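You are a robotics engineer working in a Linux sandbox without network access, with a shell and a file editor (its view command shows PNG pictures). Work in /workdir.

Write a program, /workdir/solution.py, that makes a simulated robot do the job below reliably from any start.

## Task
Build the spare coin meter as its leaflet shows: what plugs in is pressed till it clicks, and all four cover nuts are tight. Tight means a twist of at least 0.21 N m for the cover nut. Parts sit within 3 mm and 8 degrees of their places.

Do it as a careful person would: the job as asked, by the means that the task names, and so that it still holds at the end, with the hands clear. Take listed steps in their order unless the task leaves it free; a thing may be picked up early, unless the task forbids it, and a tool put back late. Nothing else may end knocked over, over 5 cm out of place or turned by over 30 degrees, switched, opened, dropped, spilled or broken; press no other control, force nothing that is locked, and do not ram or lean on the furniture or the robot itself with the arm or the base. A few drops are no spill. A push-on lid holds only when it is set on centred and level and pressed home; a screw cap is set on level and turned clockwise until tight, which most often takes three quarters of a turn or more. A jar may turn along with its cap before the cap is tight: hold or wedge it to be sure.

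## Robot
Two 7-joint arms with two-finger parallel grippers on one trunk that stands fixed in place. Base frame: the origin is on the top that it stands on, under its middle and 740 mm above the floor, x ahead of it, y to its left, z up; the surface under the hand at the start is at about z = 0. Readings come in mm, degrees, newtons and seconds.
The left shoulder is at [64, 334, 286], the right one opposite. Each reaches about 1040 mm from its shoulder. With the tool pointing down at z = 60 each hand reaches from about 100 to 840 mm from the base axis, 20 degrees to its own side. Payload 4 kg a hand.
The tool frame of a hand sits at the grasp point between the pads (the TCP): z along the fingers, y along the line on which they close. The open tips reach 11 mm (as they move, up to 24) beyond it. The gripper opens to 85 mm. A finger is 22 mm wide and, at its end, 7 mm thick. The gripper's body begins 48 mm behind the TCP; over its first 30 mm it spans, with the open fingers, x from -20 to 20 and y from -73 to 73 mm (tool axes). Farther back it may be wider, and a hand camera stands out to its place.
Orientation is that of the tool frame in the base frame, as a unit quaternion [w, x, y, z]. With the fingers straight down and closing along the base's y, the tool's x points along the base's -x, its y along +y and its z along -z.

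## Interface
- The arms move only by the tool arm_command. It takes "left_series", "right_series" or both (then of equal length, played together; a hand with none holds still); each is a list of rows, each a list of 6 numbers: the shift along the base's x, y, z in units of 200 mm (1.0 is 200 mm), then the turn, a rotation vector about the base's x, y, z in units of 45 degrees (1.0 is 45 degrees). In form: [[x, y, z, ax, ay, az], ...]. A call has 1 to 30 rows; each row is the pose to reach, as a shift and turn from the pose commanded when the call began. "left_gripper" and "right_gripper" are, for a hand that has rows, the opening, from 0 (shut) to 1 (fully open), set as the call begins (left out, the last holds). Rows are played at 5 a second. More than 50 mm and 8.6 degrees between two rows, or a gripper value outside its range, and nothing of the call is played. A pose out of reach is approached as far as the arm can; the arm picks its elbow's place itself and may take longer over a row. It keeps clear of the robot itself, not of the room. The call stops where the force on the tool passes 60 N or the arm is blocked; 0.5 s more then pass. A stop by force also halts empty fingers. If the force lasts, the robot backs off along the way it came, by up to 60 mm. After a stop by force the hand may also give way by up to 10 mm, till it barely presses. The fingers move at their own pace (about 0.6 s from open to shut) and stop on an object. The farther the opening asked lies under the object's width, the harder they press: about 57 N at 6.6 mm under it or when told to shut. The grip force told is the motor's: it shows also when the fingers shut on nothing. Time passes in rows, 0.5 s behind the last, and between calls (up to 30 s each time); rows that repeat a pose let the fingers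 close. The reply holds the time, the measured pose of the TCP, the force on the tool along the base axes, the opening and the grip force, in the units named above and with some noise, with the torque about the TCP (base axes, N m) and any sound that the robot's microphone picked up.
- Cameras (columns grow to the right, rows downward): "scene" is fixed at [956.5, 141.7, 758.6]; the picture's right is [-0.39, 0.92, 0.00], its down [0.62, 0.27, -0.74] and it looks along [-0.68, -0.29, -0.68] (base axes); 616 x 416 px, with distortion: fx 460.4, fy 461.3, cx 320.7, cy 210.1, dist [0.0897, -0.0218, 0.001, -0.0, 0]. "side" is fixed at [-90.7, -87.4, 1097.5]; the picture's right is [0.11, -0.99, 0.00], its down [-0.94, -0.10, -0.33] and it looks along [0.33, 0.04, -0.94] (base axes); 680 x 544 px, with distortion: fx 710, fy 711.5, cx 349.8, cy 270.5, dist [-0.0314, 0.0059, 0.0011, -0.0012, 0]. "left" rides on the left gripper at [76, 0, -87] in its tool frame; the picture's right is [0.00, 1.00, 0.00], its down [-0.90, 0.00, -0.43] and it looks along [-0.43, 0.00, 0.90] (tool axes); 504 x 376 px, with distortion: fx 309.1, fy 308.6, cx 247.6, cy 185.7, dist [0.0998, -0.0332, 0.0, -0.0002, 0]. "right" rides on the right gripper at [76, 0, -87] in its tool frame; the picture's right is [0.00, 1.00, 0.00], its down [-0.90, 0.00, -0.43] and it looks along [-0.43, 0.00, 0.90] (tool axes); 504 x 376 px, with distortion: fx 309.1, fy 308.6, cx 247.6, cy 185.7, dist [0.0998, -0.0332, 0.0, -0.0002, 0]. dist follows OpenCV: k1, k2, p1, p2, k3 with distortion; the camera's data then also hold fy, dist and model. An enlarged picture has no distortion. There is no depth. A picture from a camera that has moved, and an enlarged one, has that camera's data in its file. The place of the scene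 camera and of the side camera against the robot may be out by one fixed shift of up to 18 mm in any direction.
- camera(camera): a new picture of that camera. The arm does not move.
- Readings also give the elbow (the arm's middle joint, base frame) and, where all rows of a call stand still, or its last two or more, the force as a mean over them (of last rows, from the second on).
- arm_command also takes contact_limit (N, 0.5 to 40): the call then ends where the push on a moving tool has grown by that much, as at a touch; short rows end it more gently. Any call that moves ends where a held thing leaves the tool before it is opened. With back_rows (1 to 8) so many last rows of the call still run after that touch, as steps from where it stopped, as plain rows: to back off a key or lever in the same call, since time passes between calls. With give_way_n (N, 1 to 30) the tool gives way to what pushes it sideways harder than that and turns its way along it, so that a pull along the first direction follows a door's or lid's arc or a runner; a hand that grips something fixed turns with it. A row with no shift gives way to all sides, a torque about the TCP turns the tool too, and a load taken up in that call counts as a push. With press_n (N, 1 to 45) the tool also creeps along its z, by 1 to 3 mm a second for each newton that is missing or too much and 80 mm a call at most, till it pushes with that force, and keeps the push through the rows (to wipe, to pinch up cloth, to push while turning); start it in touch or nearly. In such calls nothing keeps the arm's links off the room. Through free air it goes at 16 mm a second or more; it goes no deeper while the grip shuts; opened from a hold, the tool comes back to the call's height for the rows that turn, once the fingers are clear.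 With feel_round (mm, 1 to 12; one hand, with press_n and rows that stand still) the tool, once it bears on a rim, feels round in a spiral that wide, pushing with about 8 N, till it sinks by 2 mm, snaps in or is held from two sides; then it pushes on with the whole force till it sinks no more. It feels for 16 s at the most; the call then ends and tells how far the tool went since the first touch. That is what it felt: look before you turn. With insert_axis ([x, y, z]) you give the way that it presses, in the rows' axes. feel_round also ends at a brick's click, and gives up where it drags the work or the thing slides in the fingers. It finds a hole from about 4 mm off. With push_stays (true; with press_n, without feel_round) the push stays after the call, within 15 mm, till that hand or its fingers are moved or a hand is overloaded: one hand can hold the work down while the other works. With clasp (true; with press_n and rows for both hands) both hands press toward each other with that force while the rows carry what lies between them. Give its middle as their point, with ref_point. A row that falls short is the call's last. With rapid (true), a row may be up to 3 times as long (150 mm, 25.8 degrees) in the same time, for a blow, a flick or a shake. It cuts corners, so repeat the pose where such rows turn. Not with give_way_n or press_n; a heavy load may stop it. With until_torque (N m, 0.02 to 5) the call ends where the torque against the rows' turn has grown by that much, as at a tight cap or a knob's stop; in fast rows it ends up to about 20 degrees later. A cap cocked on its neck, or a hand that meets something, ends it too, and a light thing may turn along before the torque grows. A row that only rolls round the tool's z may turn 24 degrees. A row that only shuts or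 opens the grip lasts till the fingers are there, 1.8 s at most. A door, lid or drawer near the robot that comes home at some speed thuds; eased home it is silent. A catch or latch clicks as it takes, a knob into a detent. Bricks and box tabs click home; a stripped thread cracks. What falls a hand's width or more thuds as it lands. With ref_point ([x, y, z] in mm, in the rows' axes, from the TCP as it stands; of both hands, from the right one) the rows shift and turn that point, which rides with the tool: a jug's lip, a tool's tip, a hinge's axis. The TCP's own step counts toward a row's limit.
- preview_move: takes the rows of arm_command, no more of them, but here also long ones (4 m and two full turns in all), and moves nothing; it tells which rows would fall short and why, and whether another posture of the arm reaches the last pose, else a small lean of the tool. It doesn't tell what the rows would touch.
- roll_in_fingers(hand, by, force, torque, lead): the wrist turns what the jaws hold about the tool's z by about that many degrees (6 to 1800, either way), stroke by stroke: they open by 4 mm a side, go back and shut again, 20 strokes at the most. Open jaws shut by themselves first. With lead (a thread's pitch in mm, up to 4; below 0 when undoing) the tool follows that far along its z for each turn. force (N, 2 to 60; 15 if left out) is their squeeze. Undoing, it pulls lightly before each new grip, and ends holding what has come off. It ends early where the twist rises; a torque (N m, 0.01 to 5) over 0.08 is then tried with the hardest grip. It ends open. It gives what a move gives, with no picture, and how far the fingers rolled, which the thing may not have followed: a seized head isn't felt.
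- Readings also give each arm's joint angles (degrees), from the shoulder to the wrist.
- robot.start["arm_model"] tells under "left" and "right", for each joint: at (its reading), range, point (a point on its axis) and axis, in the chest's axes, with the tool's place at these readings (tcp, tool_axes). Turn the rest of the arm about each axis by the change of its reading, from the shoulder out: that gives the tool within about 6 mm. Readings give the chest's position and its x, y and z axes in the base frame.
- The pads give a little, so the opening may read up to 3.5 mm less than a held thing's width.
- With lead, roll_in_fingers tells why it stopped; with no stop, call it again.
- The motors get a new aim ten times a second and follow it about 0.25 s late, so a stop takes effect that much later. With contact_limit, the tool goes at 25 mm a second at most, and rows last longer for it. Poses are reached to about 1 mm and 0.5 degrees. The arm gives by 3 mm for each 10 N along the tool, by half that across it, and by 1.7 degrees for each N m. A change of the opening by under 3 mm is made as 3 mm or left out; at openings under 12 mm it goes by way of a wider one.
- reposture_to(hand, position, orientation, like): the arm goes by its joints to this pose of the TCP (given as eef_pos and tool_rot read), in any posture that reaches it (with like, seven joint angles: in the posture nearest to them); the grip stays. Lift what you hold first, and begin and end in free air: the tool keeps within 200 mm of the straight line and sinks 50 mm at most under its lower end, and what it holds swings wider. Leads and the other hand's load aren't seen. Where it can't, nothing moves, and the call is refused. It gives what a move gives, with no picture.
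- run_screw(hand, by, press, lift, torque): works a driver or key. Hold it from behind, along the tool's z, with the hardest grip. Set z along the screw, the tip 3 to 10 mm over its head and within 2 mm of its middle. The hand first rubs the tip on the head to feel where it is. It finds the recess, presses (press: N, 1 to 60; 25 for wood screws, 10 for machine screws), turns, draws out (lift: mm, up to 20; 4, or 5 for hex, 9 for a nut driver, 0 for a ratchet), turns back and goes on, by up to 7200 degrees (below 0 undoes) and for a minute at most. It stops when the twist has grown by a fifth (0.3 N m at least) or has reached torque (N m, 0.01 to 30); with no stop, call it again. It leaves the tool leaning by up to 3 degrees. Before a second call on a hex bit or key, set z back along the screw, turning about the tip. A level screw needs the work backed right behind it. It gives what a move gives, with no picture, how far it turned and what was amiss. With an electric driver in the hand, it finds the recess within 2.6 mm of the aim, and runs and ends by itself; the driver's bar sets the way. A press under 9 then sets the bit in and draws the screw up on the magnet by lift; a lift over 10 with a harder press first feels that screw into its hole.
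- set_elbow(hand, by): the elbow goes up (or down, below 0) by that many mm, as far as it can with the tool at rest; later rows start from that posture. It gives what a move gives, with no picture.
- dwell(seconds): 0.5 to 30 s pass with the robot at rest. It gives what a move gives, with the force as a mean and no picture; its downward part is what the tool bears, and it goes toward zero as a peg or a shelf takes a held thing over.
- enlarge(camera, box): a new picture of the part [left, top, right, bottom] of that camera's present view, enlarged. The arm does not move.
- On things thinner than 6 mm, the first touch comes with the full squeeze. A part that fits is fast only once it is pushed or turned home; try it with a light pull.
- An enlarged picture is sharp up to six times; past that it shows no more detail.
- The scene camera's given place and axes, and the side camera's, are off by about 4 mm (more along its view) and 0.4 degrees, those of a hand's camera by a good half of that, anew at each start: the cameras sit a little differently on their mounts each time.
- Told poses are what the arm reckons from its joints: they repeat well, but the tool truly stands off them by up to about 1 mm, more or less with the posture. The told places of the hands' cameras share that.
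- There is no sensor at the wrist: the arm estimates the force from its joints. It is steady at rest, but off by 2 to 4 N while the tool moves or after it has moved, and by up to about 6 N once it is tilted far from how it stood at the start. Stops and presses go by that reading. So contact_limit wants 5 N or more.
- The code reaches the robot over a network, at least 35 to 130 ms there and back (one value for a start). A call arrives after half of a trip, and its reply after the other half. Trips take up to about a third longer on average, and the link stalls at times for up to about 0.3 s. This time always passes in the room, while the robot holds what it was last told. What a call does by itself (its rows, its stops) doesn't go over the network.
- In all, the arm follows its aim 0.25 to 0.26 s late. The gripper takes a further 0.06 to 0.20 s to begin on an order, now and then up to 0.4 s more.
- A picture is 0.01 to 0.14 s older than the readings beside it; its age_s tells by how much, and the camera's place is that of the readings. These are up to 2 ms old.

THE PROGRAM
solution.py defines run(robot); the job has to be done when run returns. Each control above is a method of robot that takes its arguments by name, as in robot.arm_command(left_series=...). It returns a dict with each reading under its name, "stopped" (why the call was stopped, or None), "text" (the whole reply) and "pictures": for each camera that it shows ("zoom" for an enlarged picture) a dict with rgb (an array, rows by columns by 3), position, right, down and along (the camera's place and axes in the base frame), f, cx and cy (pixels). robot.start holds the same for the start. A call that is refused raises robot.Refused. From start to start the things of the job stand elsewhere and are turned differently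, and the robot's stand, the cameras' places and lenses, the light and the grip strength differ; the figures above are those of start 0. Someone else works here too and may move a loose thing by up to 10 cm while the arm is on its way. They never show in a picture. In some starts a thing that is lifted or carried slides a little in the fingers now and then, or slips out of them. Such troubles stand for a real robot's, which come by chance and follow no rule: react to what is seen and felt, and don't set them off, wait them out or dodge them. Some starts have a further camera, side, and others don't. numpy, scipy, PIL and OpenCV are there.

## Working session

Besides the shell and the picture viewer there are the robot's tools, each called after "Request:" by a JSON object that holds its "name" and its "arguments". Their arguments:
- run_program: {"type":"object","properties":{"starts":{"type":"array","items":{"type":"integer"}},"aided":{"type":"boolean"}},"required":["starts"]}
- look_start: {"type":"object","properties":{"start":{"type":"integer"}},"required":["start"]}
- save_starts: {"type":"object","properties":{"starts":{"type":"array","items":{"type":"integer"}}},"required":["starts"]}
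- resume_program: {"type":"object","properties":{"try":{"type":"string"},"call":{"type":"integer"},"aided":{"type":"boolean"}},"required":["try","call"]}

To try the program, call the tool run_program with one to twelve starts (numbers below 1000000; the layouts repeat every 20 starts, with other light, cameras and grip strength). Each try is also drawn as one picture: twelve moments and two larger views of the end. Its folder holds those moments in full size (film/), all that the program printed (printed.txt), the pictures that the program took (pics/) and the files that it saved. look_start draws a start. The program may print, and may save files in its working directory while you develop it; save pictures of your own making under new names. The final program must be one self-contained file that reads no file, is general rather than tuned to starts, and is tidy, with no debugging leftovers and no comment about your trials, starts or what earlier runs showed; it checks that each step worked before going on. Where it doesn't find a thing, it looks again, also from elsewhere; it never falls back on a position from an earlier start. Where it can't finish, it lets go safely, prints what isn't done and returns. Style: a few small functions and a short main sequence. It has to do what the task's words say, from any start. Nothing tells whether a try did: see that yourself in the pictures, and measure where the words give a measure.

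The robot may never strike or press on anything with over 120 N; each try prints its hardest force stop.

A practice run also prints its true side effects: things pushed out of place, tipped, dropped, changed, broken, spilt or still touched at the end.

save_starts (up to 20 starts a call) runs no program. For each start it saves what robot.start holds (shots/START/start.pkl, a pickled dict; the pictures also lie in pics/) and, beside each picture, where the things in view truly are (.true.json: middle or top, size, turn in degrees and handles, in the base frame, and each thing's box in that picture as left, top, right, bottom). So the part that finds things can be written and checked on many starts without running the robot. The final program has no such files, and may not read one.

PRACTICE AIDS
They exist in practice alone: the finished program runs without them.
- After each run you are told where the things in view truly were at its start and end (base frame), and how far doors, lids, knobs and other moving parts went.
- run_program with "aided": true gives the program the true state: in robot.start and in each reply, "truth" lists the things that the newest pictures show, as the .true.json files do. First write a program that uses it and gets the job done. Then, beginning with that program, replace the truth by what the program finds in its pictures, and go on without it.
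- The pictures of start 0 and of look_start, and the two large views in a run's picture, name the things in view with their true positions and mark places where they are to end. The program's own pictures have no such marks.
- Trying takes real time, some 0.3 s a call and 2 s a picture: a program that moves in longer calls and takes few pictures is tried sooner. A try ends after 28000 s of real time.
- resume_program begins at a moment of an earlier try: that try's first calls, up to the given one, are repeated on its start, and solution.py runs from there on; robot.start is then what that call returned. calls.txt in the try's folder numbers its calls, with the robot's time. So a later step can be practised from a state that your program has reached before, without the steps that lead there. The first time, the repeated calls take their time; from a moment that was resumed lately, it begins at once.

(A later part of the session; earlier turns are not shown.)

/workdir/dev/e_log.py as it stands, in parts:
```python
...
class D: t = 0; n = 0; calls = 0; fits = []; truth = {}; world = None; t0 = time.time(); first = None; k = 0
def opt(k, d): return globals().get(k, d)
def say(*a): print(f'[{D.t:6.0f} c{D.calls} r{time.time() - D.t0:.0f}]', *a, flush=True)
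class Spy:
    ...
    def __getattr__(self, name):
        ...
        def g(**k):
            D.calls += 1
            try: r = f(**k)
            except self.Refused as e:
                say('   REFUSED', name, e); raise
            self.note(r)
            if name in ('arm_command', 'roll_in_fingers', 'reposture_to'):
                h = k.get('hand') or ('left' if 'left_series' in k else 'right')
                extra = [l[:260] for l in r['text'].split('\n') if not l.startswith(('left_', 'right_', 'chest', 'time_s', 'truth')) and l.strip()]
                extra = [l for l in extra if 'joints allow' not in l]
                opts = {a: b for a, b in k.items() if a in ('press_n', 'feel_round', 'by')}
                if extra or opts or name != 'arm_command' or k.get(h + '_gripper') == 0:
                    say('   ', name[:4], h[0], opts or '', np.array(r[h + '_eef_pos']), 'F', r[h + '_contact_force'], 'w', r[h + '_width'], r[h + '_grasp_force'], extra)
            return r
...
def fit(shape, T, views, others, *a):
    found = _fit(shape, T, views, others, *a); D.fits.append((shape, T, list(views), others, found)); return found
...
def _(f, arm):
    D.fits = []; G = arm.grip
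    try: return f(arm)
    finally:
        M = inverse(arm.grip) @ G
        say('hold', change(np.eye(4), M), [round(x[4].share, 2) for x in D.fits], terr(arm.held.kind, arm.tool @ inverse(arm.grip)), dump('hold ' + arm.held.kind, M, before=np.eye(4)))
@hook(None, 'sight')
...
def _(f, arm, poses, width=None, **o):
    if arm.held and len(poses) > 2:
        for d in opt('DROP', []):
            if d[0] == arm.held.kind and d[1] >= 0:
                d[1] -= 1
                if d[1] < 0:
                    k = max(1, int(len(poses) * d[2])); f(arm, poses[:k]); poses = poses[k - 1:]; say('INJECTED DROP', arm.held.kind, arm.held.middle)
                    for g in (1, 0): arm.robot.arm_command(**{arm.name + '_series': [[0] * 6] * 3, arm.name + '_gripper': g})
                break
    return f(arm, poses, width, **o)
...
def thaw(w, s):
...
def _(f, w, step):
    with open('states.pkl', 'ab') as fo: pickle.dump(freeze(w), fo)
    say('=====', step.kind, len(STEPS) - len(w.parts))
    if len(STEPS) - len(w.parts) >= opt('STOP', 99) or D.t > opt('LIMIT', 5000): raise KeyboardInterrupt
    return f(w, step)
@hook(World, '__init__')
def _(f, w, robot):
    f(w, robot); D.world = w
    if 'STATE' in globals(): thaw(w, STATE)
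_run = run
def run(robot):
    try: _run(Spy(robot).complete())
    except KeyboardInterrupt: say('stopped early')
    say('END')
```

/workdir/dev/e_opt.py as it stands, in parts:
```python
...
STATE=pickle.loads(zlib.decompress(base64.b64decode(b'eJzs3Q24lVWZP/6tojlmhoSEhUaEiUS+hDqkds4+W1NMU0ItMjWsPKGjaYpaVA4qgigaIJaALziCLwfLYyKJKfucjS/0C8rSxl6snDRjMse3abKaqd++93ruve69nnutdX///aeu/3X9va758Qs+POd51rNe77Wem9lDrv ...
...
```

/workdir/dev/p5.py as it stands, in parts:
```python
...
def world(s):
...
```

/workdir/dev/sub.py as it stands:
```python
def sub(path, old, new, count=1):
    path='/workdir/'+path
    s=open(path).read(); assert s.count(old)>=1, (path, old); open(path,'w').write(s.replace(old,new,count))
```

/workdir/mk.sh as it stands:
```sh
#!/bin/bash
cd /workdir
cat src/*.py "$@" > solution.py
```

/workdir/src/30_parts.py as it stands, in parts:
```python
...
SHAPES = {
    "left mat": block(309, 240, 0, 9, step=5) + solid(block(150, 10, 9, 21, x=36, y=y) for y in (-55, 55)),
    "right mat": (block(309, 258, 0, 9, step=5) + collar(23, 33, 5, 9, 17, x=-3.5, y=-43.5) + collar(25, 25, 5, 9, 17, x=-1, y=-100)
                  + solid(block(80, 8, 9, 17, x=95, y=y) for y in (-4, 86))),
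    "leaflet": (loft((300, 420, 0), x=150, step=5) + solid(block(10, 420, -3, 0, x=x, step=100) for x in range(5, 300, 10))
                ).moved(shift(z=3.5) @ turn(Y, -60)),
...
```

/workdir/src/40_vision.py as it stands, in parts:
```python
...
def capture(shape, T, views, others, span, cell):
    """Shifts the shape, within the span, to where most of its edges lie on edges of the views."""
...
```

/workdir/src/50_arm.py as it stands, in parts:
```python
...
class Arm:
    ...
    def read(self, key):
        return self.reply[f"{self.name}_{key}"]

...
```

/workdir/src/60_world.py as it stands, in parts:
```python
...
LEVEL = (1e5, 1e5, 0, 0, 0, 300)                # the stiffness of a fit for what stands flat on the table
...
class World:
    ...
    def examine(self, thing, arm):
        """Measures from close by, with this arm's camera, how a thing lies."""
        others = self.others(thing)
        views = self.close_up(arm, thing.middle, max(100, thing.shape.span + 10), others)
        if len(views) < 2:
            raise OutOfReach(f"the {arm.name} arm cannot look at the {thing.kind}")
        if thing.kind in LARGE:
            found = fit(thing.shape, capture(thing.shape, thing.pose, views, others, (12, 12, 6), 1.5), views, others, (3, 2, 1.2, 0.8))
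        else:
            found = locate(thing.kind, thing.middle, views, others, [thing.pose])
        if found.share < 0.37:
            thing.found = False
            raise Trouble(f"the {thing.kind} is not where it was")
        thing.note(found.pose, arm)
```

View /workdir/dev/m.png

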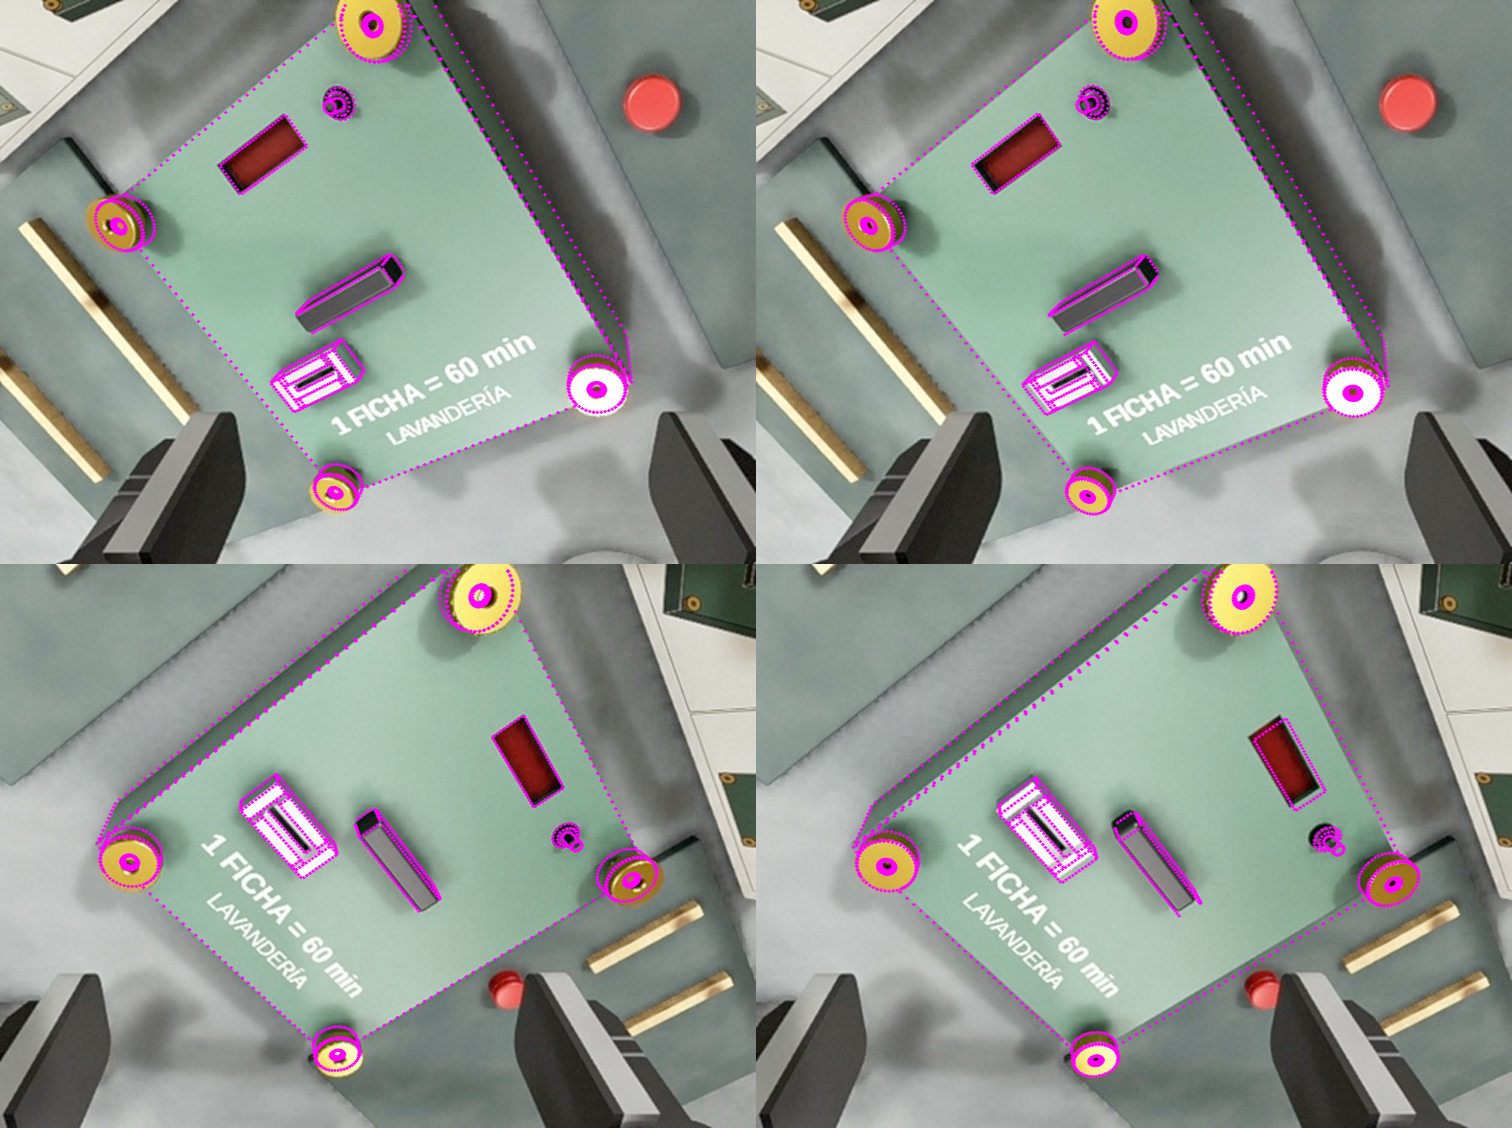

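```bash
cd /workdir && cat > /tmp/ed.py <<'EOF'
exec(open('/workdir/dev/sub.py').read())
sub('src/60_world.py','''            found = fit(thing.shape, capture(thing.shape, thing.pose, views, others, (12, 12, 6), 1.5), views, others, (3, 2, 1.2, 0.8))
''','''            T = capture(thing.shape, thing.pose, views, others, (12, 12, 0 if thing is self.meter else 6), 1.5)
            found = fit(thing.shape, T, views, others, (3, 2, 1.2, 0.8), np.multiply(LEVEL, 0.1 * (thing is self.meter)))
''')
sub('dev/e_log.py','''raise KeyboardInterrupt
    return f(w, step)
''','''raise KeyboardInterrupt
    r = f(w, step)
    if r and step.kind == 'nut' and opt('QUICK', 0): w.meter.shape.edges[-len(SHAPES['nut'].edges):, 0, 2] += 5
    return r
''')
sub('dev/e_log.py','''    if 'STATE' in globals(): thaw(w, STATE)
''','''    if 'STATE' in globals(): thaw(w, STATE)
    if 'DROPS' in globals():
        g = np.random.default_rng(int(abs(sum(robot.start['left_eef_pos'])) * 10))
        globals()['DROP'] = [[k, 1, round(g.uniform(0.3, 1.2), 2)] for k in g.choice(DROPS[1], DROPS[0], replace=False)]; say('DROP plan', DROP)
''')
sub('dev/e_log.py','k = max(1, int(len(poses) * d[2]))','k = max(1, int(len(poses) * min(1, d[2])))')
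sub('dev/e_log.py',"""if 'joints allow' not in l]""","""if 'joints allow' not in l and 'stops so far' not in l]""")
sub('dev/e_log.py',"[round(x[4].share, 2) for x in D.fits]","[round(float(x[4].share), 2) for x in D.fits]")
sub('dev/e_log.py',"""            if name in ('arm_command',""","""            if name == 'preview_move' and 'fall short' in r['text']: say('   preview', r['text'][:200], [a.read('joint angles') for a in D.world.arms if a.name + '_series' in k])
            if name in ('arm_command',""")
EOF
python3 /tmp/ed.py; echo "QUICK=100; LIMIT=3800; DROPS=(4,['board','timer','relay','display','fuse','sensor','chute','token box','cover','nut','mouthpiece','cap'])" > dev/e_opt.py; ./mk.sh dev/e_log.py dev/e_opt.py; python3 -c "import solution"
cat > dev/lg.sh <<'EOF'
#!/bin/bash
# short log of a run
grep -a "stopped:\|^[a-zA-Z]\|REFUSED\|preview\|NOTHING\|PICK\|PRESS\|PUSH\|DROP\|TIGHT\|large\|thud\|END\|early\|${2:-zzz}" /workdir/runs/$1/printed.txt | sed 's/ width.*//; s/ c[0-9]* r[0-9]*\]/]/; s/  */ /g' | cut -c1-${3:-150}
EOF
chmod +x dev/lg.sh
```

```text
(no output)
```

Request:
{"name": "run_program", "arguments": {"starts": [4,7], "aided": true}}

```text
start 4: the program ran to its end; ended at 2948 s after 2221 calls; force stops 0; side effects: none; picture: runs/029_start4/film.png
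truly, at the start (base frame, mm): spare meter case middle [324.0, -66.0, 34.0], turned 87.0 degrees; circuit board middle [461.0, -278.0, 43.0], turned -90.0 degrees; coin chute middle [435.0, -415.0, 28.0], turned 93.0 degrees; token box middle [362.0, -258.0, 29.0], turned -90.0 degrees; meter cover middle [403.0, 210.0, 32.0], turned -90.0 degrees; relay middle [297.0, -225.0, 24.0], turned -90.0 degrees; timer module middle [297.0, -295.0, 24.0], turned -90.0 degrees; display module middle [285.0, -351.0, 20.0], turned 83.0 degrees; meter fuse middle [479.0, -159.0, 9.0], turned 38.0 degrees; coin sensor middle [486.0, -383.0, 17.0], turned 38.0 degrees; cover nut middle [197.0, 303.0, 9.0], turned 140.0 degrees; cover nut middle [114.0, 187.0, 7.0], turned -126.0 degrees; cover nut middle [212.0, 168.0, 16.0], turned -27.0 degrees; cover nut middle [390.0, 75.0, 7.0], turned 23.0 degrees; start button cap middle [169.0, -234.0, 8.0], turned -58.0 degrees; coin mouthpiece middle [231.0, -321.0, 18.0], turned -54.0 degrees
truly, at the end (base frame, mm): spare meter case middle [324.0, -66.0, 34.0], turned 87.0 degrees; circuit board middle [272.0, -63.0, 40.0], turned 87.0 degrees; coin chute middle [349.0, -117.0, 25.0], turned -93.0 degrees; token box middle [402.0, -69.0, 26.0], turned -93.0 degrees; meter cover middle [323.0, -65.0, 61.0], turned 87.0 degrees; relay middle [285.0, -112.0, 33.0], turned -93.0 degrees; timer module middle [290.0, -16.0, 33.0], turned -93.0 degrees; display module middle [240.0, -62.0, 33.0], turned -93.0 degrees; meter fuse middle [242.0, -110.0, 32.0], turned 32.0 degrees; coin sensor middle [353.0, -46.0, 21.0], turned -93.0 degrees; cover nut middle [231.0, 25.0, 67.0], turned -26.0 degrees; cover nut middle [425.0, 16.0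, 61.0], turned -13.0 degrees; cover nut middle [223.0, -149.0, 67.0], turned -155.0 degrees; cover nut middle [417.0, -158.0, 67.0], turned -88.0 degrees; start button cap middle [244.0, -12.0, 64.0], turned -62.0 degrees; coin mouthpiece middle [349.0, -116.0, 58.0], turned -92.0 degrees
4, -13.0]
[  2763 c2074 r3151]     arm_ l {'press_n': 10} [244.3 -12.1  97. ] F [-1.9, -2.5, 9.0] w 0.0 32.5 []
[  2766 c2075 r3163]     arm_ l {'press_n': 45} [244.5  -8.   88.2] F [0.1, 3.6, 45.2] w 0.0 32.0 []
[  2770 c2079 r3178]     arm_ l {'press_n': 5} [243.   -5.4  88.4] F [0.1, -4.0, 5.0] w 0.0 32.5 []
[  2771 c2080 r3181] PUSH_HOME cap False
[  2771 c2080 r3181] ===== cap 14
[  2781 c2092 r3196] examine cap left [0. 0. 0.] [ 0. -0. -0.] err [-11.1 -32.4  -7.1] tilt 1/86 yaw -152.4/62.0 #164 share 0.10 n 107 v3
cap: the cap is not where it was
[  2781 c2092 r3196] ===== cap 14
[  2856 c2166 r3285] identify cap [256.3  21.7  65. ] tilt 88 err [ 0.3 -0.3 -1. ] tilt 88/86 yaw 151.3/62.0 #165 share 0.50 n 156 v3
[  2856 c2166 r3286] PICK cap left [266.   14.   86.5] direct False lean 28 cost 26.3 width 24 opening 36 strain 0.6
[  2869 c2170 r3297] confirm cap [ 0.4 -0.4  0. ] [ 0.  0. -0.] #166 share 0.65 n 54 v1
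[  2873 c2172 r3303]     arm_ l  [266.3  14.1  86.5] F [-1.9, 2.4, -0.3] w 23.7 43.5 []
[  2886 c2178 r3323]     arm_ l {'press_n': 8} [265.4 138.1  30.2] F [1.6, 3.1, 9.4] w 23.7 42.5 []
[  2889 c2180 r3328] LET GO opening 28 lean 61 ('cap', array([254.7, 119.7,  17.7]))
[  2889 c2180 r3328] ===== cap 14
[  2903 c2192 r3344] examine cap left [-0.2  0.1 -2.1] [ -6.3  -0.1 -77.8] err [ 0.   0.3 -1.4] tilt 6/0 yaw -107.8/41.0 #167 share 0.63 n 157 v3
[  2903 c2192 r3345] PICK cap left [256.6 122.   37.7] direct True lean 6 cost 3.7 width 24 opening 39 strain 0.5
[  2915 c2197 r3355] confirm cap [0.1 0.2 0. ] [ 0. -0.  0.] #168 share 0.58 n 46 v1
[  2919 c2199 r3359]     arm_ l  [256.7 121.8  37.9] F [0.1, 1.6, -1.6] w 23.7 43.0 []
[  2925 c2204 r3371] sight [ 0.4 -0.3  0. ] [0. 0. 0.] #169 share 0.53 n 281 v1
[  2929 c2209 r3378] sight [-0.5 -0.   0. ] [-0.  0. -0.] #170 share 0.44 n 495 v2
[  2929 c2210 r3379] hold [0. 0. 0.] [-0.  0. -0.] [0.33, 0.33] err [ 1.  -0.9 -1.6] tilt 0/6 yaw -152.8/-68.0 #171 share 0.33 n 53 v1
[  2933 c2214 r3384]     settled [-0.2 -0.9 -0.1] [ 0.3 -0.3  0.1] [39.0, 32.3, -32.1, 113.4, 25.9, 41.6, -24.6]
[  2936 c2215 r3396]     arm_ l {'press_n': 45} [245.6 -14.2  77.8] F [-1.5, 5.5, 42.7] w 23.7 42.7 ['heard: snap']
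[  2938 c2216 r3406]     arm_ l {'press_n': 5} [245.1 -12.9  77.9] F [1.6, -1.1, 5.3] w 23.7 42.7 []
[  2938 c2216 r3406] PRESS cap feel 0 proud -6.8 [ 0.3 -0.5 -6.8] [0.5 0.1 0.3] heard: snap
[  2942 c2218 r3414] LET GO opening 39 lean 0 ('cap', array([245.2, -13. ,  55.5]))
[  2948 c2221 r3419] END

start 7: the program ran to its end; ended at 1888 s after 1494 calls; force stops 0; side effects: none; picture: runs/029_start7/film.png
truly, at the start (base frame, mm): spare meter case middle [256.0, -42.0, 34.0], turned -85.0 degrees; circuit board middle [452.0, -203.0, 38.0], turned 89.0 degrees; coin chute middle [291.0, -208.0, 28.0], turned 179.0 degrees; token box middle [362.0, -258.0, 29.0], turned -90.0 degrees; meter cover middle [403.0, 210.0, 32.0], turned -90.0 degrees; relay middle [178.0, -221.0, 15.0], turned 170.0 degrees; timer module middle [297.0, -295.0, 24.0], turned -90.0 degrees; display module middle [238.0, -326.0, 20.0], turned 128.0 degrees; meter fuse middle [517.0, -393.0, 18.0], turned 39.0 degrees; coin sensor middle [337.0, -394.0, 17.0], turned 148.0 degrees; cover nut middle [82.0, 172.0, 7.0], turned -77.0 degrees; cover nut middle [149.0, 209.0, 7.0], turned 179.0 degrees; cover nut middle [243.0, 180.0, 16.0], turned -90.0 degrees; cover nut middle [218.0, 110.0, 16.0], turned 85.0 degrees; start button cap middle [169.0, -298.0, 8.0], turned 121.0 degrees; coin mouthpiece middle [196.0, -411.0, 13.0], turned -168.0 degrees
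truly, at the end (base frame, mm): spare meter case middle [255.0, -42.0, 34.0], turned -85.0 degrees; circuit board middle [307.0, -37.0, 40.0], turned -85.0 degrees; coin chute middle [223.0, 5.0, 25.0], turned -84.0 degrees; token box middle [177.0, -49.0, 26.0], turned -85.0 degrees; meter cover middle [254.0, -43.0, 61.0], turned -85.0 degrees; relay middle [286.0, 9.0, 33.0], turned -85.0 degrees; timer module middle [295.0, -87.0, 33.0], turned -84.0 degrees; display module middle [339.0, -34.0, 33.0], turned 95.0 degrees; meter fuse middle [330.0, 13.0, 32.0], turned 89.0 degrees; coin sensor middle [230.0, -66.0, 21.0], turned 95.0 degrees; cover nut middle [360.0, -119.0, 67.0], turned 169.0 degrees; cover nut middle [167.0, -137.0, 67.0], turned 36.0 degrees; cover nut middle [151.0, 36.0, 67.0], turned 146.0 degrees; cover nut middle [344.0, 55.0, 61.0], turned -52.0 degrees; start button cap middle [341.0, -84.0, 64.0], turned 149.0 degrees; coin mouthpiece middle [222.0, 5.0, 58.0], turned -84.0 degrees
10 r1909]     repo l  [348.3 169.4 380.4] F [1.1, 0.9, -0.5] w 84.8 0.0 []
[  1778 c1411 r1909]    preview left hand would fall short: row 22, 23 (row 22: the arm would meet the other arm; short by 130.0 mm and 0.0 degrees; no clear posture reaches the last pose from here; it does with the tool turned by [ [[23.6, 2.4, -5.4, 90.6, 0.1, 87.1, 0.1]]
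cap: the left arm cannot get there
[  1778 c1411 r1909] ===== cap 14
[  1796 c1426 r1927] examine cap right [1.  0.9 2.1] [ 1.  -5.  -0.2] err [ 0.4  1.1 -1.6] tilt 5/0 yaw -0.4/121.0 #124 share 0.49 n 161 v3
[  1812 c1438 r1944] examine case right [0.3 1.3 0.5] [-0.   0.   0.2] err [-0.3  0.7 -1.4] tilt 0/0 yaw -84.6/-85.0 #125 share 0.42 n 4604 v3
[  1812 c1438 r1944] PICK cap right [ 182.6 -292.2   27.2] direct False lean 35 cost 14.3 width 24 opening 39 strain 0.2
[  1824 c1443 r1954] confirm cap [-1.  -0.2  0. ] [-0.  0.  0.] #126 share 0.53 n 49 v1
[  1828 c1445 r1957]     arm_ r  [ 181.3 -292.3   26.7] F [-0.1, 0.5, -3.5] w 23.6 42.8 []
[  1838 c1451 r1969]     arm_ r {'press_n': 8} [ 359.5 -254.3   36.8] F [-0.5, -0.4, 9.3] w 23.6 42.7 []
[  1841 c1453 r1972] LET GO opening 39 lean 40 ('cap', array([ 344.1, -254.7,   17.8]))
[  1841 c1453 r1972] ===== cap 14
[  1851 c1465 r1983] examine cap right [ 0.7 -0.4 -2.6] [-1.   2.4 -0.8] err [ 0.2  0.1 -1.8] tilt 3/0 yaw 89.7/101.0 #127 share 0.61 n 159 v3
[  1851 c1465 r1983] PICK cap right [ 346.  -254.3   34.3] direct True lean 3 cost 2.9 width 24 opening 39 strain 0.2
[  1859 c1470 r1989] confirm cap [-0.4  0.1  0. ] [ 0.  0. -0.] #128 share 0.63 n 44 v1
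[  1863 c1472 r1992]     arm_ r  [ 346.  -253.8   34. ] F [-2.6, 1.5, 0.3] w 23.6 43.3 []
[  1868 c1477 r1998] sight [0.  0.2 0.1] [-0. -0.  0.] #129 share 0.49 n 286 v1
[  1871 c1482 r2003] sight [-0.1  0.   0.2] [-0. -0.  0.] #130 share 0.47 n 413 v2
[  1871 c1483 r2004] hold [ 0.  -0.   0.9] [0. 0. 0.] [0.4, 0.58] err [-0.4  0.5 -1.7] tilt 0/3 yaw -9.7/146.0 #131 share 0.58 n 51 v1
[  1875 c1487 r2007]     settled [ 0.9 -0.2  0.8] [ 0.2 -0.  -0.1] [25.3, 28.8, -21.2, 116.5, 16.5, 37.4, 23.0]
[  1878 c1488 r2017]     arm_ r {'press_n': 45} [342.2 -81.9  78.5] F [-5.1, -1.8, 44.5] w 23.6 42.9 ['heard: snap']
[  1879 c1489 r2025]     arm_ r {'press_n': 5} [341.2 -82.9  78.4] F [-0.5, 2.7, 6.8] w 23.6 43.6 []
[  1879 c1489 r2025] PRESS cap feel 0 proud -3.6 [-0.  -0.7 -3.6] [-0.7  0.3  1.3] heard: snap
[  1883 c1491 r2030] LET GO opening 39 lean 1 ('cap', array([341. , -83.7,  58.6]))
[  1888 c1494 r2034] END
```

```bash
cd /workdir; dev/lg.sh 029_start4
```

```text
[ 0] DROP plan [[np.str_('cap'), 1, 0.77], [np.str_('token box'), 1, 0.68], [np.str_('display'), 1, 1.17], [np.str_('chute'), 1, 0.93]]
[ 72] large case [325.2 -64.2 33.3] err [ 1.2 1.8 -0.7] tilt 0/0 yaw 87.1/87.0 #3 share 0.53 n 5293 v4
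[ 72] large board [ 462.3 -276.3 40.4] err [ 1.3 1.7 -2.6] tilt 1/0 yaw -89.9/-90.0 #4 share 0.48 n 3973 v4
[ 72] large token box [ 364.2 -256.6 26.5] err [ 2.2 1.4 -2.5] tilt 1/0 yaw 90.1/-90.0 #5 share 0.47 n 2672 v4
[ 72] large cover [403.7 210.5 31.2] err [ 0.7 0.5 -0.8] tilt 0/0 yaw -89.8/-90.0 #6 share 0.76 n 1768 v4
[ 252] identify NOTHING ['relay'] [ 358.5 -361.5 16. ] #14 share 0.32 n 209 v3
board: the case is not where it was
[ 405] large case [325. -63.6 33.2] err [ 1. 2.4 -0.8] tilt 0/0 yaw 87.1/87.0 #22 share 0.51 n 5288 v4
board: the case is not where it was
[ 494] large case [325.2 -63.6 33.2] err [ 1.2 2.4 -0.8] tilt 0/0 yaw 87.0/87.0 #25 share 0.50 n 5293 v4
[ 530] PICK board right [ 447.5 -277.5 46.9] direct True lean 0 cost 3.9
[ 563] PRESS board feel 0 proud 0.3 [-0.5 0.1 0.3] [-0.6 -0.1 -0. ] 
[ 615] PICK timer left [ 298.4 -294.6 44.7] direct True lean 0 cost 3.7
[ 644] PRESS timer feel 0 proud -1.6 [-0.5 0.2 -1.6] [-0.7 -0.2 -0.3] heard: snap
[ 670] PICK relay right [ 297.5 -224.4 43.5] direct True lean 0 cost 4.0
[ 699] PRESS relay feel 0 proud -1.1 [ 0.1 -1.3 -1.1] [ 0.4 -0.3 0.1] heard: snap
[ 703] PICK display right [ 296.4 -352.2 34.2] direct False lean 27 cost 19.6
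[ 725] INJECTED DROP display [254.9 225. 104.4]
[ 727] arm_ r [268.4 217. 116.8] F [0.5, -0.3, 0.9] w 85.2 0.2 ['heard: thud']
[ 818] PICK display left [241.4 217.8 35.6] direct False lean 20 cost 29.0
[ 858] PICK display left [351. 406.9 23.1] direct False lean 50 cost 21.5
[ 907] PICK display left [435.3 390.3 32.2] direct True lean 1 cost 8.9
[ 947] PRESS display feel 0 proud -0.3 [-0.1 1.2 -0.3] [ 0.2 -0.4 -0.1] heard: snap
[ 965] PICK fuse left [ 485.1 -153.9 29. ] direct False lean 11 cost 28.8
[ 1039] PICK fuse left [ 269.2 -217.5 37.2] direct False lean 41 cost 18.1
[ 1082] PICK fuse left [240. 105.9 42.8] direct True lean 1 cost 5.4
[ 1112] PRESS fuse feel 0 proud -4.1 [-0.2 -0.6 -4.1] [ 0.2 1. -0.4] heard: snap
[ 1140] PICK sensor right [ 498.6 -398.9 35.5] direct False lean 40 cost 16.4
[ 1184] PICK sensor right [ 493.9 -481. 34.6] direct True lean 0 cost 3.1
[ 1223] PRESS sensor feel 0 proud 0.4 [ 0.2 -0.2 0.4] [ 0.2 -0.5 0. ] heard: snap
[ 1227] PICK chute right [ 435.8 -414.6 44.6] direct True lean 1 cost 3.3
[ 1249] INJECTED DROP chute [ 352.9 -184.9 110.9]
chute: the chute slipped out of the fingers
[ 1329] identify NOTHING ['chute'] [ 325.5 -184.5 16. ] #74 share 0.32 n 772 v3
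[ 1349] identify NOTHING ['chute'] [ 343.5 -184.5 16. ] #75 share 0.35 n 653 v3
[ 1373] identify NOTHING ['chute'] [ 361.5 -184.5 16. ] #76 share 0.30 n 527 v3
[ 1396] identify NOTHING ['chute'] [ 379.5 -186. 16. ] #77 share 0.39 n 377 v3
[ 1417] identify NOTHING ['chute'] [ 307.5 -183. 16. ] #78 share 0.32 n 572 v3
chute: the chute was not found
[ 1502] identify NOTHING ['chute'] [ 397.5 -186. 16. ] #79 share 0.29 n 591 v3
[ 1570] PICK chute left [ 282.2 -247.5 37.2] direct False lean 29 cost 18.0
chute: the chute slipped out of the fingers
[ 1694] PICK chute left [ 290. -257.6 37. ] direct False lean 29 cost 18.2
[ 1770] PICK chute right [ 465.1 -403.8 44.8] direct True lean 1 cost 3.1
[ 1805] PRESS chute feel 0 proud 0.8 [0.3 0.1 0.8] [ 0.1 -0. 0. ] 
[ 1820] PICK token box right [ 362.5 -257.6 52.9] direct True lean 2 cost 2.7
[ 1833] INJECTED DROP token box [ 364.4 -145.1 113.3]
token box: the token box slipped out of the fingers
[ 1889] large token box [ 370. -111.7 57.5] err [-0. 2.3 -2.5] tilt 27/27 yaw -145.1/-145.0 #97 share 0.55 n 2269 v4
[ 1928] PICK token box right [ 381.8 -114.1 81.5] direct True lean 27 cost 5.2
[ 1961] PRESS token box feel 0 proud -0.9 [ 0.5 0.1 -0.9] [ 0.1 -0.1 0.2] 
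[ 2010] PICK cover left [407.5 210.5 52.1] direct True lean 0 cost 3.5
[ 2040] PRESS cover feel 0 proud -0.1 [ 0.1 -0.8 -0.1] [-0.2 -0.1 0.2] 
[ 2044] PICK nut left [390.4 71.3 31.4] direct False lean 10 cost 13.6
[ 2081] PICK nut left [270.5 119.4 35.2] direct True lean 1 cost 3.4
[ 2111] PRESS nut feel 0 proud 4.9 [-0.1 -0.7 4.9] [-0.8 -0.4 -0.3] 
[ 2161] PICK nut right [212. 168.4 33.8] direct True lean 1 cost 4.2
[ 2193] PRESS nut feel 0 proud 6.0 [0.1 0.6 6. ] [ 0. 0.1 -0.1] 
[ 2224] PICK nut left [117.5 180.9 27.8] direct False lean 19 cost 14.0
[ 2266] PICK nut left [315.6 210.1 35. ] direct True lean 0 cost 3.1
[ 2283] arm_ l [364.6 126.2 143.5] F [-1.3, 1.7, -1.0] w 0.0 30.7 ['heard: thud', 'stopped in row 5 (left hand): the held thing left the tool; the com
nut: the nut slipped out of the fingers
[ 2352] PICK nut left [361.8 179. 39.7] direct True lean 34 cost 5.0
[ 2387] PRESS nut feel 0 proud -3.4 [ 0.7 -0.8 -3.4] [-2.4 -0.5 1.6] 
[ 2398] PICK nut left [206.8 304.6 31.3] direct False lean 26 cost 14.6
[ 2437] PICK nut left [316.5 209.9 35.2] direct True lean 0 cost 2.9
[ 2468] PRESS nut feel 0 proud 5.6 [0.3 0.3 5.6] [ 0.2 -0.1 0.9] 
[ 2499] PICK mouthpiece left [ 232.5 -320.9 37.7] direct True lean 1 cost 4.1
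[ 2532] PRESS mouthpiece feel 0 proud 0.5 [-1.7 0.8 0.5] [-0.9 0.1 0.2] 
[ 2548] PUSH_HOME mouthpiece True
[ 2564] PICK cap left [ 170.5 -233.9 28. ] direct True lean 1 cost 4.6
[ 2582] INJECTED DROP cap [219.8 -25.9 132.7]
cap: the cap slipped out of the fingers
[ 2661] PICK cap left [145.6 19.2 31.8] direct True lean 2 cost 4.3
[ 2694] PRESS cap feel 0 proud -1.6 [ 3.8 -8.5 -1.6] [-0.5 2.4 -0.9] 
[ 2712] PUSH_HOME cap False
[ 2722] PICK cap left [257.1 -31.6 80.7] direct True lean 35 cost 4.0
[ 2752] PRESS cap feel 0 proud -1.8 [-0.1 1.9 -1.8] [ 1.1 -0.4 -0. ] 
[ 2771] PUSH_HOME cap False
cap: the cap is not where it was
[ 2856] PICK cap left [266. 14. 86.5] direct False lean 28 cost 26.3
[ 2903] PICK cap left [256.6 122. 37.7] direct True lean 6 cost 3.7
[ 2938] PRESS cap feel 0 proud -6.8 [ 0.3 -0.5 -6.8] [0.5 0.1 0.3] heard: snap
[ 2948] END
```

```bash
cd /workdir && dev/lg.sh 029_start7 "roll" 210 | grep -v "PICK.*True"
```

```text
[ 0] DROP plan [[np.str_('nut'), 1, 0.83], [np.str_('mouthpiece'), 1, 1.04], [np.str_('relay'), 1, 0.8], [np.str_('display'), 1, 1.04]]
[ 66] large case [255.8 -39.5 33.4] err [-0.2 2.5 -0.6] tilt 0/0 yaw -84.4/-85.0 #3 share 0.43 n 4635 v4
[ 66] large board [ 452.6 -201.2 37.5] err [ 0.6 1.8 -0.5] tilt 9/10 yaw 88.8/89.0 #4 share 0.52 n 4290 v4
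[ 66] large token box [ 362.5 -256.2 25.5] err [ 0.5 1.8 -3.5] tilt 1/0 yaw 90.2/-90.0 #5 share 0.52 n 2681 v4
[ 66] large cover [404.5 210.6 30.5] err [ 1.5 0.6 -1.5] tilt 0/0 yaw -90.1/-90.0 #6 share 0.66 n 1778 v4
[ 111] identify NOTHING ['cap'] [ 169.5 -294. 16. ] #8 share 0.36 n 160 v3
[ 308] identify NOTHING ['chute'] [ 514.5 -390. 16. ] #18 share 0.13 n 636 v3
[ 393] PRESS board feel 0 proud 1.8 [-0.4 -0.1 1.8] [0. 1. 0.6] 
[ 472] PRESS timer feel 0 proud -1.5 [ 0.2 -0.1 -1.5] [-1.2 -0.1 0.4] heard: snap
[ 502] PICK relay right [ 181.6 -206.2 27.9] direct False lean 39 cost 26.8
[ 519] INJECTED DROP relay [ 440.2 -400.6 111.6]
[ 521] arm_ r [ 436. -390.6 127.1] F [-2.4, 1.0, -1.6] w 85.2 0.0 ['heard: thud']
[ 591] PICK relay right [ 418.2 -327.3 41.9] direct False lean 30 cost 15.5
[ 670] PRESS relay feel 0 proud 0.1 [-0.2 -0.2 0.1] [ 1.2 -0.1 0.1] heard: snap
[ 674] PICK display right [ 248.2 -318.1 34.8] direct False lean 28 cost 19.8
[ 693] INJECTED DROP display [ 434.5 -390.3 104.3]
[ 695] arm_ r [ 426.4 -403.9 116.7] F [0.0, 0.6, 2.1] w 85.2 0.1 ['heard: thud']
[ 795] PRESS display feel 0 proud -2.3 [-0.1 -0.1 -2.3] [0.1 0.9 0.3] heard: snap
[ 799] PICK fuse right [ 505.9 -376.8 35.5] direct False lean 41 cost 20.6
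[ 870] PRESS fuse feel 0 proud -4.7 [ 0.4 0.5 -4.7] [ 0.3 -0.1 1. ] heard: snap
[ 874] PICK sensor right [ 348.9 -374.9 37.2] direct False lean 39 cost 15.8
[ 947] PRESS sensor feel 0 proud -0.6 [ 0.4 0.3 -0.6] [ 0.4 0.4 -0.1] heard: snap
[ 982] PRESS chute feel 0 proud -0.2 [ 0.2 0.9 -0.2] [0.9 0.9 0.5] 
[ 1028] PRESS token box feel 0 proud -0.2 [ 0. -1.1 -0.2] [ 0. -0.3 -0.2] 
[ 1094] PRESS cover feel 0 proud 0.0 [-0.1 0.4 0. ] [-0.1 -0.1 -0.2] 
[ 1111] INJECTED DROP nut [181.4 92.3 141.8]
[ 1113] arm_ l [181.2 92. 162.6] F [1.0, 0.7, 0.7] w 85.2 0.1 ['heard: thud']
nut: the nut slipped out of the fingers
[ 1260] PRESS nut feel 0 proud 4.6 [-0. 0.2 4.6] [ 2.1 -0.1 0.4] 
[ 1268] roll r {'by': 100} [150.1 34.4 81.1] F [-1.6, -0.5, 0.1] w 40.4 0.0 ['fingers rolled: 100.0', 'strokes: 2']
[ 1268] keys ['stopped', 'text', 'time_s', 'chest position', 'chest axes', 'fingers rolled', 'strokes', 'truth', 'pictures']
[ 1286] PICK nut right [200.4 200.2 25.5] direct False lean 42 cost 29.0
[ 1311] arm_ r [ 331.2 -238.2 118.1] F [0.1, -0.7, 1.5] w 16.4 2.9 ['heard: thud']
[ 1403] PRESS nut feel 0 proud -4.0 [-0. 1. -4.] [-0.5 -0.6 0.5] 
[ 1411] roll r {'by': 100} [344.1 55.1 76.4] F [-1.4, 0.9, 4.1] w 41.2 0.2 ['fingers rolled: 100.0', 'strokes: 2']
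[ 1411] keys ['stopped', 'text', 'time_s', 'chest position', 'chest axes', 'fingers rolled', 'strokes', 'truth', 'pictures']
[ 1435] PICK nut left [154.2 202.8 28.1] direct False lean 20 cost 14.4
[ 1501] PRESS nut feel 0 proud 5.9 [0.6 0.1 5.9] [ 0.3 -0.3 0.3] 
[ 1509] roll l {'by': 100} [ 166. -137. 81.6] F [0.7, 0.2, 0.1] w 41.6 0.0 ['fingers rolled: 100.0', 'strokes: 2']
[ 1509] keys ['stopped', 'text', 'time_s', 'chest position', 'chest axes', 'fingers rolled', 'strokes', 'truth', 'pictures']
[ 1512] PICK nut left [ 84.6 165.8 27.2] direct False lean 20 cost 13.8
[ 1577] PRESS nut feel 0 proud 5.3 [0.5 1. 5.3] [-0.2 1.3 0.9] 
[ 1584] roll l {'by': 100} [ 359.8 -119.1 81. ] F [0.7, -0.7, -0.4] w 40.8 0.0 ['fingers rolled: 100.0', 'strokes: 2']
[ 1584] keys ['stopped', 'text', 'time_s', 'chest position', 'chest axes', 'fingers rolled', 'strokes', 'truth', 'pictures']
[ 1609] PICK mouthpiece right [ 206.7 -407.2 33.3] direct False lean 31 cost 14.4
[ 1628] INJECTED DROP mouthpiece [ 360.3 -254.2 98.7]
[ 1728] PRESS mouthpiece feel 0 proud -0.5 [-0.9 0.6 -0.5] [0.2 0. 0.4] heard: snap
[ 1768] preview left hand would fall short: row 17, 18 (row 17: the arm would meet the other arm; short by 130.0 mm and 0.0 degrees; no clear posture reaches the last pose from here; it does with the tool turne
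[ 1778] preview left hand would fall short: row 22, 23 (row 22: the arm would meet the other arm; short by 130.0 mm and 0.0 degrees; no clear posture reaches the last pose from here; it does with the tool turne
cap: the left arm cannot get there
[ 1812] PICK cap right [ 182.6 -292.2 27.2] direct False lean 35 cost 14.3
[ 1879] PRESS cap feel 0 proud -3.6 [-0. -0.7 -3.6] [-0.7 0.3 1.3] heard: snap
[ 1888] END
```

```bash
cd /workdir; grep -a "identify\|examine\|confirm\|hold\|PICK" runs/029_start4/printed.txt | awk -F'[][ ]+' '($2>330&&$2<540)||($2>1500&&$2<1720)||($2>2260&&$2<2390)||($2>2600&&$2<2760)' | cut -c1-175; echo; grep -a "identify\|examine\|confirm\|hold\|PICK\|arm_" runs/029_start7/printed.txt | awk -F'[][ ]+' '($2>1180&&$2<1405)' | cut -c1-175
```

```text
[   340 c250 r313] examine board right [-1.5 -1.  -0.1] [-0.3  1.4 -0.1] err [ 0.4  0.8 -2.7] tilt 0/0 yaw -90.0/-90.0 #20 share 0.46 n 3816 v3
[   354 c262 r324] examine case right [0. 0. 0.] [ 0.  0. -0.] err [ 1.2  1.8 -0.7] tilt 0/0 yaw 87.1/87.0 #21 share 0.33 n 4475 v3
[   429 c336 r381] examine board right [-0.1 -0.4  0.1] [ 0.  -0.  -0.1] err [ 0.4  0.4 -2.7] tilt 0/0 yaw -90.1/-90.0 #23 share 0.58 n 3727 v3
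[   442 c348 r391] examine case right [0. 0. 0.] [-0.  0.  0.] err [ 1.   2.4 -0.8] tilt 0/0 yaw 87.1/87.0 #24 share 0.36 n 4497 v3
[   518 c422 r451] examine board right [-0.   0.1  0.1] [0.1 0.2 0. ] err [ 0.4  0.5 -2.6] tilt 0/0 yaw -90.1/-90.0 #26 share 0.56 n 3806 v3
[   530 c434 r462] examine case right [-2.1 -1.3 -2.1] [ 0.   0.  -0.1] err [-0.9  1.1 -2.9] tilt 0/0 yaw 86.9/87.0 #27 share 0.40 n 4478 v3
[   530 c434 r462] PICK board right [ 447.5 -277.5   46.9] direct True lean 0 cost 3.9 width 30 opening 45 strain 0.3
[   536 c439 r466] confirm board [-0.  -0.   0.3] [ 0.   0.  -0.1] #28 share 0.62 n 1208 v1
[  1502 c1127 r1460] identify NOTHING ['chute'] [ 397.5 -186.    16. ] #79 share 0.29 n 591 v3
[  1522 c1139 r1478] identify chute [ 290.5 -249.8   18.5] tilt 89 err [-0.5  1.2 -2.5] tilt 89/90 yaw -107.8/72.0 #80 share 0.58 n 483 v3
[  1550 c1154 r1505] examine chute left [ 0.9 -0.6  1.3] [-0.9  0.2  0.2] err [ 0.3  0.5 -1.2] tilt 89/90 yaw -107.6/72.0 #81 share 0.60 n 553 v3
[  1570 c1166 r1524] examine case left [0.7 0.  1. ] [-0.  -0.   0.5] err [ 0.5  0.5 -2.2] tilt 0/0 yaw 87.4/87.0 #82 share 0.53 n 8019 v3
[  1570 c1166 r1524] PICK chute left [ 282.2 -247.5   37.2] direct False lean 29 cost 18.0 width 40 opening 55 strain 2.8
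[  1578 c1171 r1530] confirm chute [-0.7  0.1 -0. ] [-0.  -0.1 -0. ] #83 share 0.65 n 230 v1
[  1665 c1252 r1616] identify chute [ 299.2 -257.4   18.3] tilt 89 err [ 0.2 -0.4 -2.7] tilt 89/90 yaw -88.8/91.0 #84 share 0.63 n 628 v3
[  1694 c1268 r1645] examine chute left [ 0.5 -0.   1.3] [179.6   3.8  -2.3] err [ 0.7 -0.4 -1.3] tilt 89/90 yaw 91.3/91.0 #85 share 0.52 n 642 v3
[  1694 c1268 r1648] PICK chute left [ 290.  -257.6   37. ] direct False lean 29 cost 18.2 width 40 opening 55 strain 3.0
[  1708 c1273 r1659] confirm chute [-0.4  0.3 -0. ] [-0.  -0.1  0.1] #86 share 0.66 n 230 v1
[  2266 c1677 r2327] examine nut left [0.4 0.1 0. ] [-0.1 -0.1 -0.1] err [ 0.6  0.1 -1.2] tilt 0/0 yaw -119.8/-96.0 #129 share 0.66 n 542 v3
[  2266 c1677 r2327] PICK nut left [315.6 210.1  35. ] direct True lean 0 cost 3.1 width 28 opening 43 strain 0.2
[  2276 c1682 r2338] confirm nut [-0.1  0.1  0. ] [ 0.  0. -0.] #130 share 0.68 n 182 v1
[  2352 c1761 r2442] identify nut [361.7 164.6  17.9] tilt 34 err [ 0.7 -1.4 -4.1] tilt 34/146 yaw -84.1/-149.0 #131 share 0.47 n 490 v3
[  2352 c1761 r2443] PICK nut left [361.8 179.   39.7] direct True lean 34 cost 5.0 width 28 opening 43 strain 0.5
[  2365 c1766 r2456] confirm nut [-0.2  0.1  0. ] [-0. -0.  0.] #132 share 0.50 n 178 v1
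[  2380 c1779 r2481] hold [ 0.1 -0.   0.3] [ 0.   0.1 -0. ] [0.53, 0.54] err [-0.1  0.5 -4.8] tilt 0/180 yaw -137.5/84.0 #135 share 0.53 n 175 v1
[  2387 c1785 r2498] hold [ 0.  -0.   0.1] [ 0.  0. -0.] [0.44, 0.29] err [ 1.2 -0.4 -4. ] tilt 2/178 yaw -135.8/86.0 #136 share 0.44 n 175 v1
[  2661 c1992 r2930] identify cap [145.3  20.2   6.7] tilt 2 err [ 0.3  0.2 -1.3] tilt 2/180 yaw 95.6/-54.0 #152 share 0.65 n 176 v3
[  2661 c1992 r2931] PICK cap left [145.6  19.2  31.8] direct True lean 2 cost 4.3 width 24 opening 39 strain 0.5
[  2672 c1997 r2942] confirm cap [ 0. -0. -0.] [-0.  0.  0.] #153 share 0.74 n 58 v1
[  2685 c2010 r2960] hold [0. 0. 0.] [-0.  0. -0.] [0.54, 0.54] err [ 0.7 -0.2 -1.1] tilt 1/178 yaw -152.0/-104.0 #156 share 0.54 n 53 v1
[  2694 c2017 r2983] hold [ 0. -0.  0.] [0. 0. 0.] [0.26, 0.31] err [ 0.3 -0.8 -6.2] tilt 2/130 yaw -153.2/-113.0 #157 share 0.26 n 53 v1
[  2722 c2042 r3059] examine cap left [-0.   2.1  5.4] [  8.   34.8 -83.6] err [ 0.3 -0.4 -1.1] tilt 35/143 yaw 119.9/-111.0 #158 share 0.62 n 171 v3
[  2722 c2042 r3060] PICK cap left [257.1 -31.6  80.7] direct True lean 35 cost 4.0 width 24 opening 39 strain 0.7
[  2730 c2046 r3068] confirm cap [ 0.2 -0.9  0. ] [ 0.  0. -0.] #159 share 0.51 n 57 v1
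[  2743 c2059 r3093] hold [-0.  0. -0.] [-0. -0. -0.] [0.46, 0.42] err [ 1.2 -0.8 -0.1] tilt 0/178 yaw -152.4/-109.0 #162 share 0.46 n 53 v1
[  2752 c2066 r3122] hold [-0.   0.  -1.6] [-0. -0. -0.] [0.12, 0.31] err [  1.9  -2.4 -12.5] tilt 1/179 yaw -152.4/-106.0 #163 share 0.31 n 44 v1

[  1182 c948 r1159] identify nut [189.4 203.7   5. ] tilt 179 err [ 0.4 -0.3 -2. ] tilt 179/180 yaw 0.5/-57.0 #84 share 0.61 n 407 v3
[  1205 c963 r1183] examine nut right [-1.   0.4  0. ] [0.2 1.  0. ] err [-0.8  0.6 -1.2] tilt 1/0 yaw -0.1/-90.0 #85 share 0.58 n 536 v3
[  1219 c975 r1200] examine case right [-1.6  1.2  0.7] [ 0.  -0.  -0.3] err [-1.   1.1 -1.1] tilt 0/0 yaw -85.0/-85.0 #86 share 0.47 n 2353 v3
[  1219 c975 r1200] PICK nut right [242.6 180.4  34.9] direct True lean 1 cost 3.7 width 28 opening 43 strain 0.6
[  1229 c980 r1209] confirm nut [ 0.1 -0.8  0. ] [-0. -0.  0.] #87 share 0.78 n 179 v1
[  1234 c982 r1216]     arm_ r  [241.8 179.5  34.4] F [-1.4, 0.3, -0.1] w 27.2 42.6 []
[  1255 c995 r1250] hold [ 0. -0.  0.] [ 0. -0. -0.] [0.63, 0.63] err [-0.6 -0.8 -1.2] tilt 0/2 yaw 154.9/-109.0 #90 share 0.63 n 169 v1
[  1260 c998 r1260]     arm_ r {'press_n': 8} [150.2  34.9  84.5] F [-0.7, -1.5, 9.7] w 26.8 42.8 []
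[  1260 c999 r1260] hold [-0.  -0.  -0.1] [ 0. -0. -0.] [0.52, 0.54] err [-0.7 -0.2 -1.9] tilt 2/0 yaw 155.4/-112.0 #91 share 0.52 n 169 v1
[  1286 c1014 r1303] examine nut right [-0.6  0.2  1.2] [-0.   1.2 -0.3] err [-0.3 -0.2 -0.8] tilt 178/180 yaw 0.2/-57.0 #92 share 0.49 n 407 v3
[  1286 c1014 r1307] PICK nut right [200.4 200.2  25.5] direct False lean 42 cost 29.0 width 28 opening 43 strain 1.1
[  1299 c1019 r1317] confirm nut [ 0.4  0.2 -0. ] [-0. -0.  0.] #93 share 0.62 n 111 v1
[  1303 c1021 r1321]     arm_ r  [201.2 200.5  26. ] F [1.0, 1.3, 0.6] w 26.8 43.0 []
[  1311 c1024 r1333]     arm_ r  [ 331.2 -238.2  118.1] F [0.1, -0.7, 1.5] w 16.4 2.9 ['heard: thud']
[  1312 c1025 r1333]     arm_ r  [ 331.1 -238.2  118. ] F [0.1, -0.7, 1.7] w 0.0 34.8 ['stopped in row 1 (right hand): the held thing left the tool; the commanded pose is now 
[  1377 c1099 r1398] identify nut [ 388.2 -272.    11.7] tilt 1 err [ 0.2  1.  -4.3] tilt 1/180 yaw 0.1/0.0 #94 share 0.44 n 532 v3
[  1377 c1099 r1399] PICK nut right [ 388.5 -272.2   34.8] direct True lean 1 cost 3.7 width 28 opening 43 strain 0.2
[  1384 c1104 r1405] confirm nut [ 0.3 -0.3 -0. ] [-0. -0.  0.] #95 share 0.55 n 182 v1
[  1388 c1106 r1409]     arm_ r  [ 388.5 -272.1   34.1] F [-0.6, -0.2, -2.2] w 26.8 43.0 []
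[  1396 c1117 r1423] hold [-0. -0. -0.] [ 0. -0. -0.] [0.46, 0.42] err [ 0.4  0.6 -4.1] tilt 0/179 yaw 140.1/47.0 #98 share 0.46 n 170 v1
[  1403 c1122 r1435]     arm_ r {'press_n': 8} [343.   54.6  79.1] F [0.1, -0.7, 7.2] w 26.8 42.7 []
[  1403 c1123 r1436] hold [-0. -0. -0.] [ 0.  0. -0.] [0.44, 0.4] err [-0.6  0.6 -4.2] tilt 1/179 yaw 140.6/48.0 #99 share 0.44 n 170 v1
```

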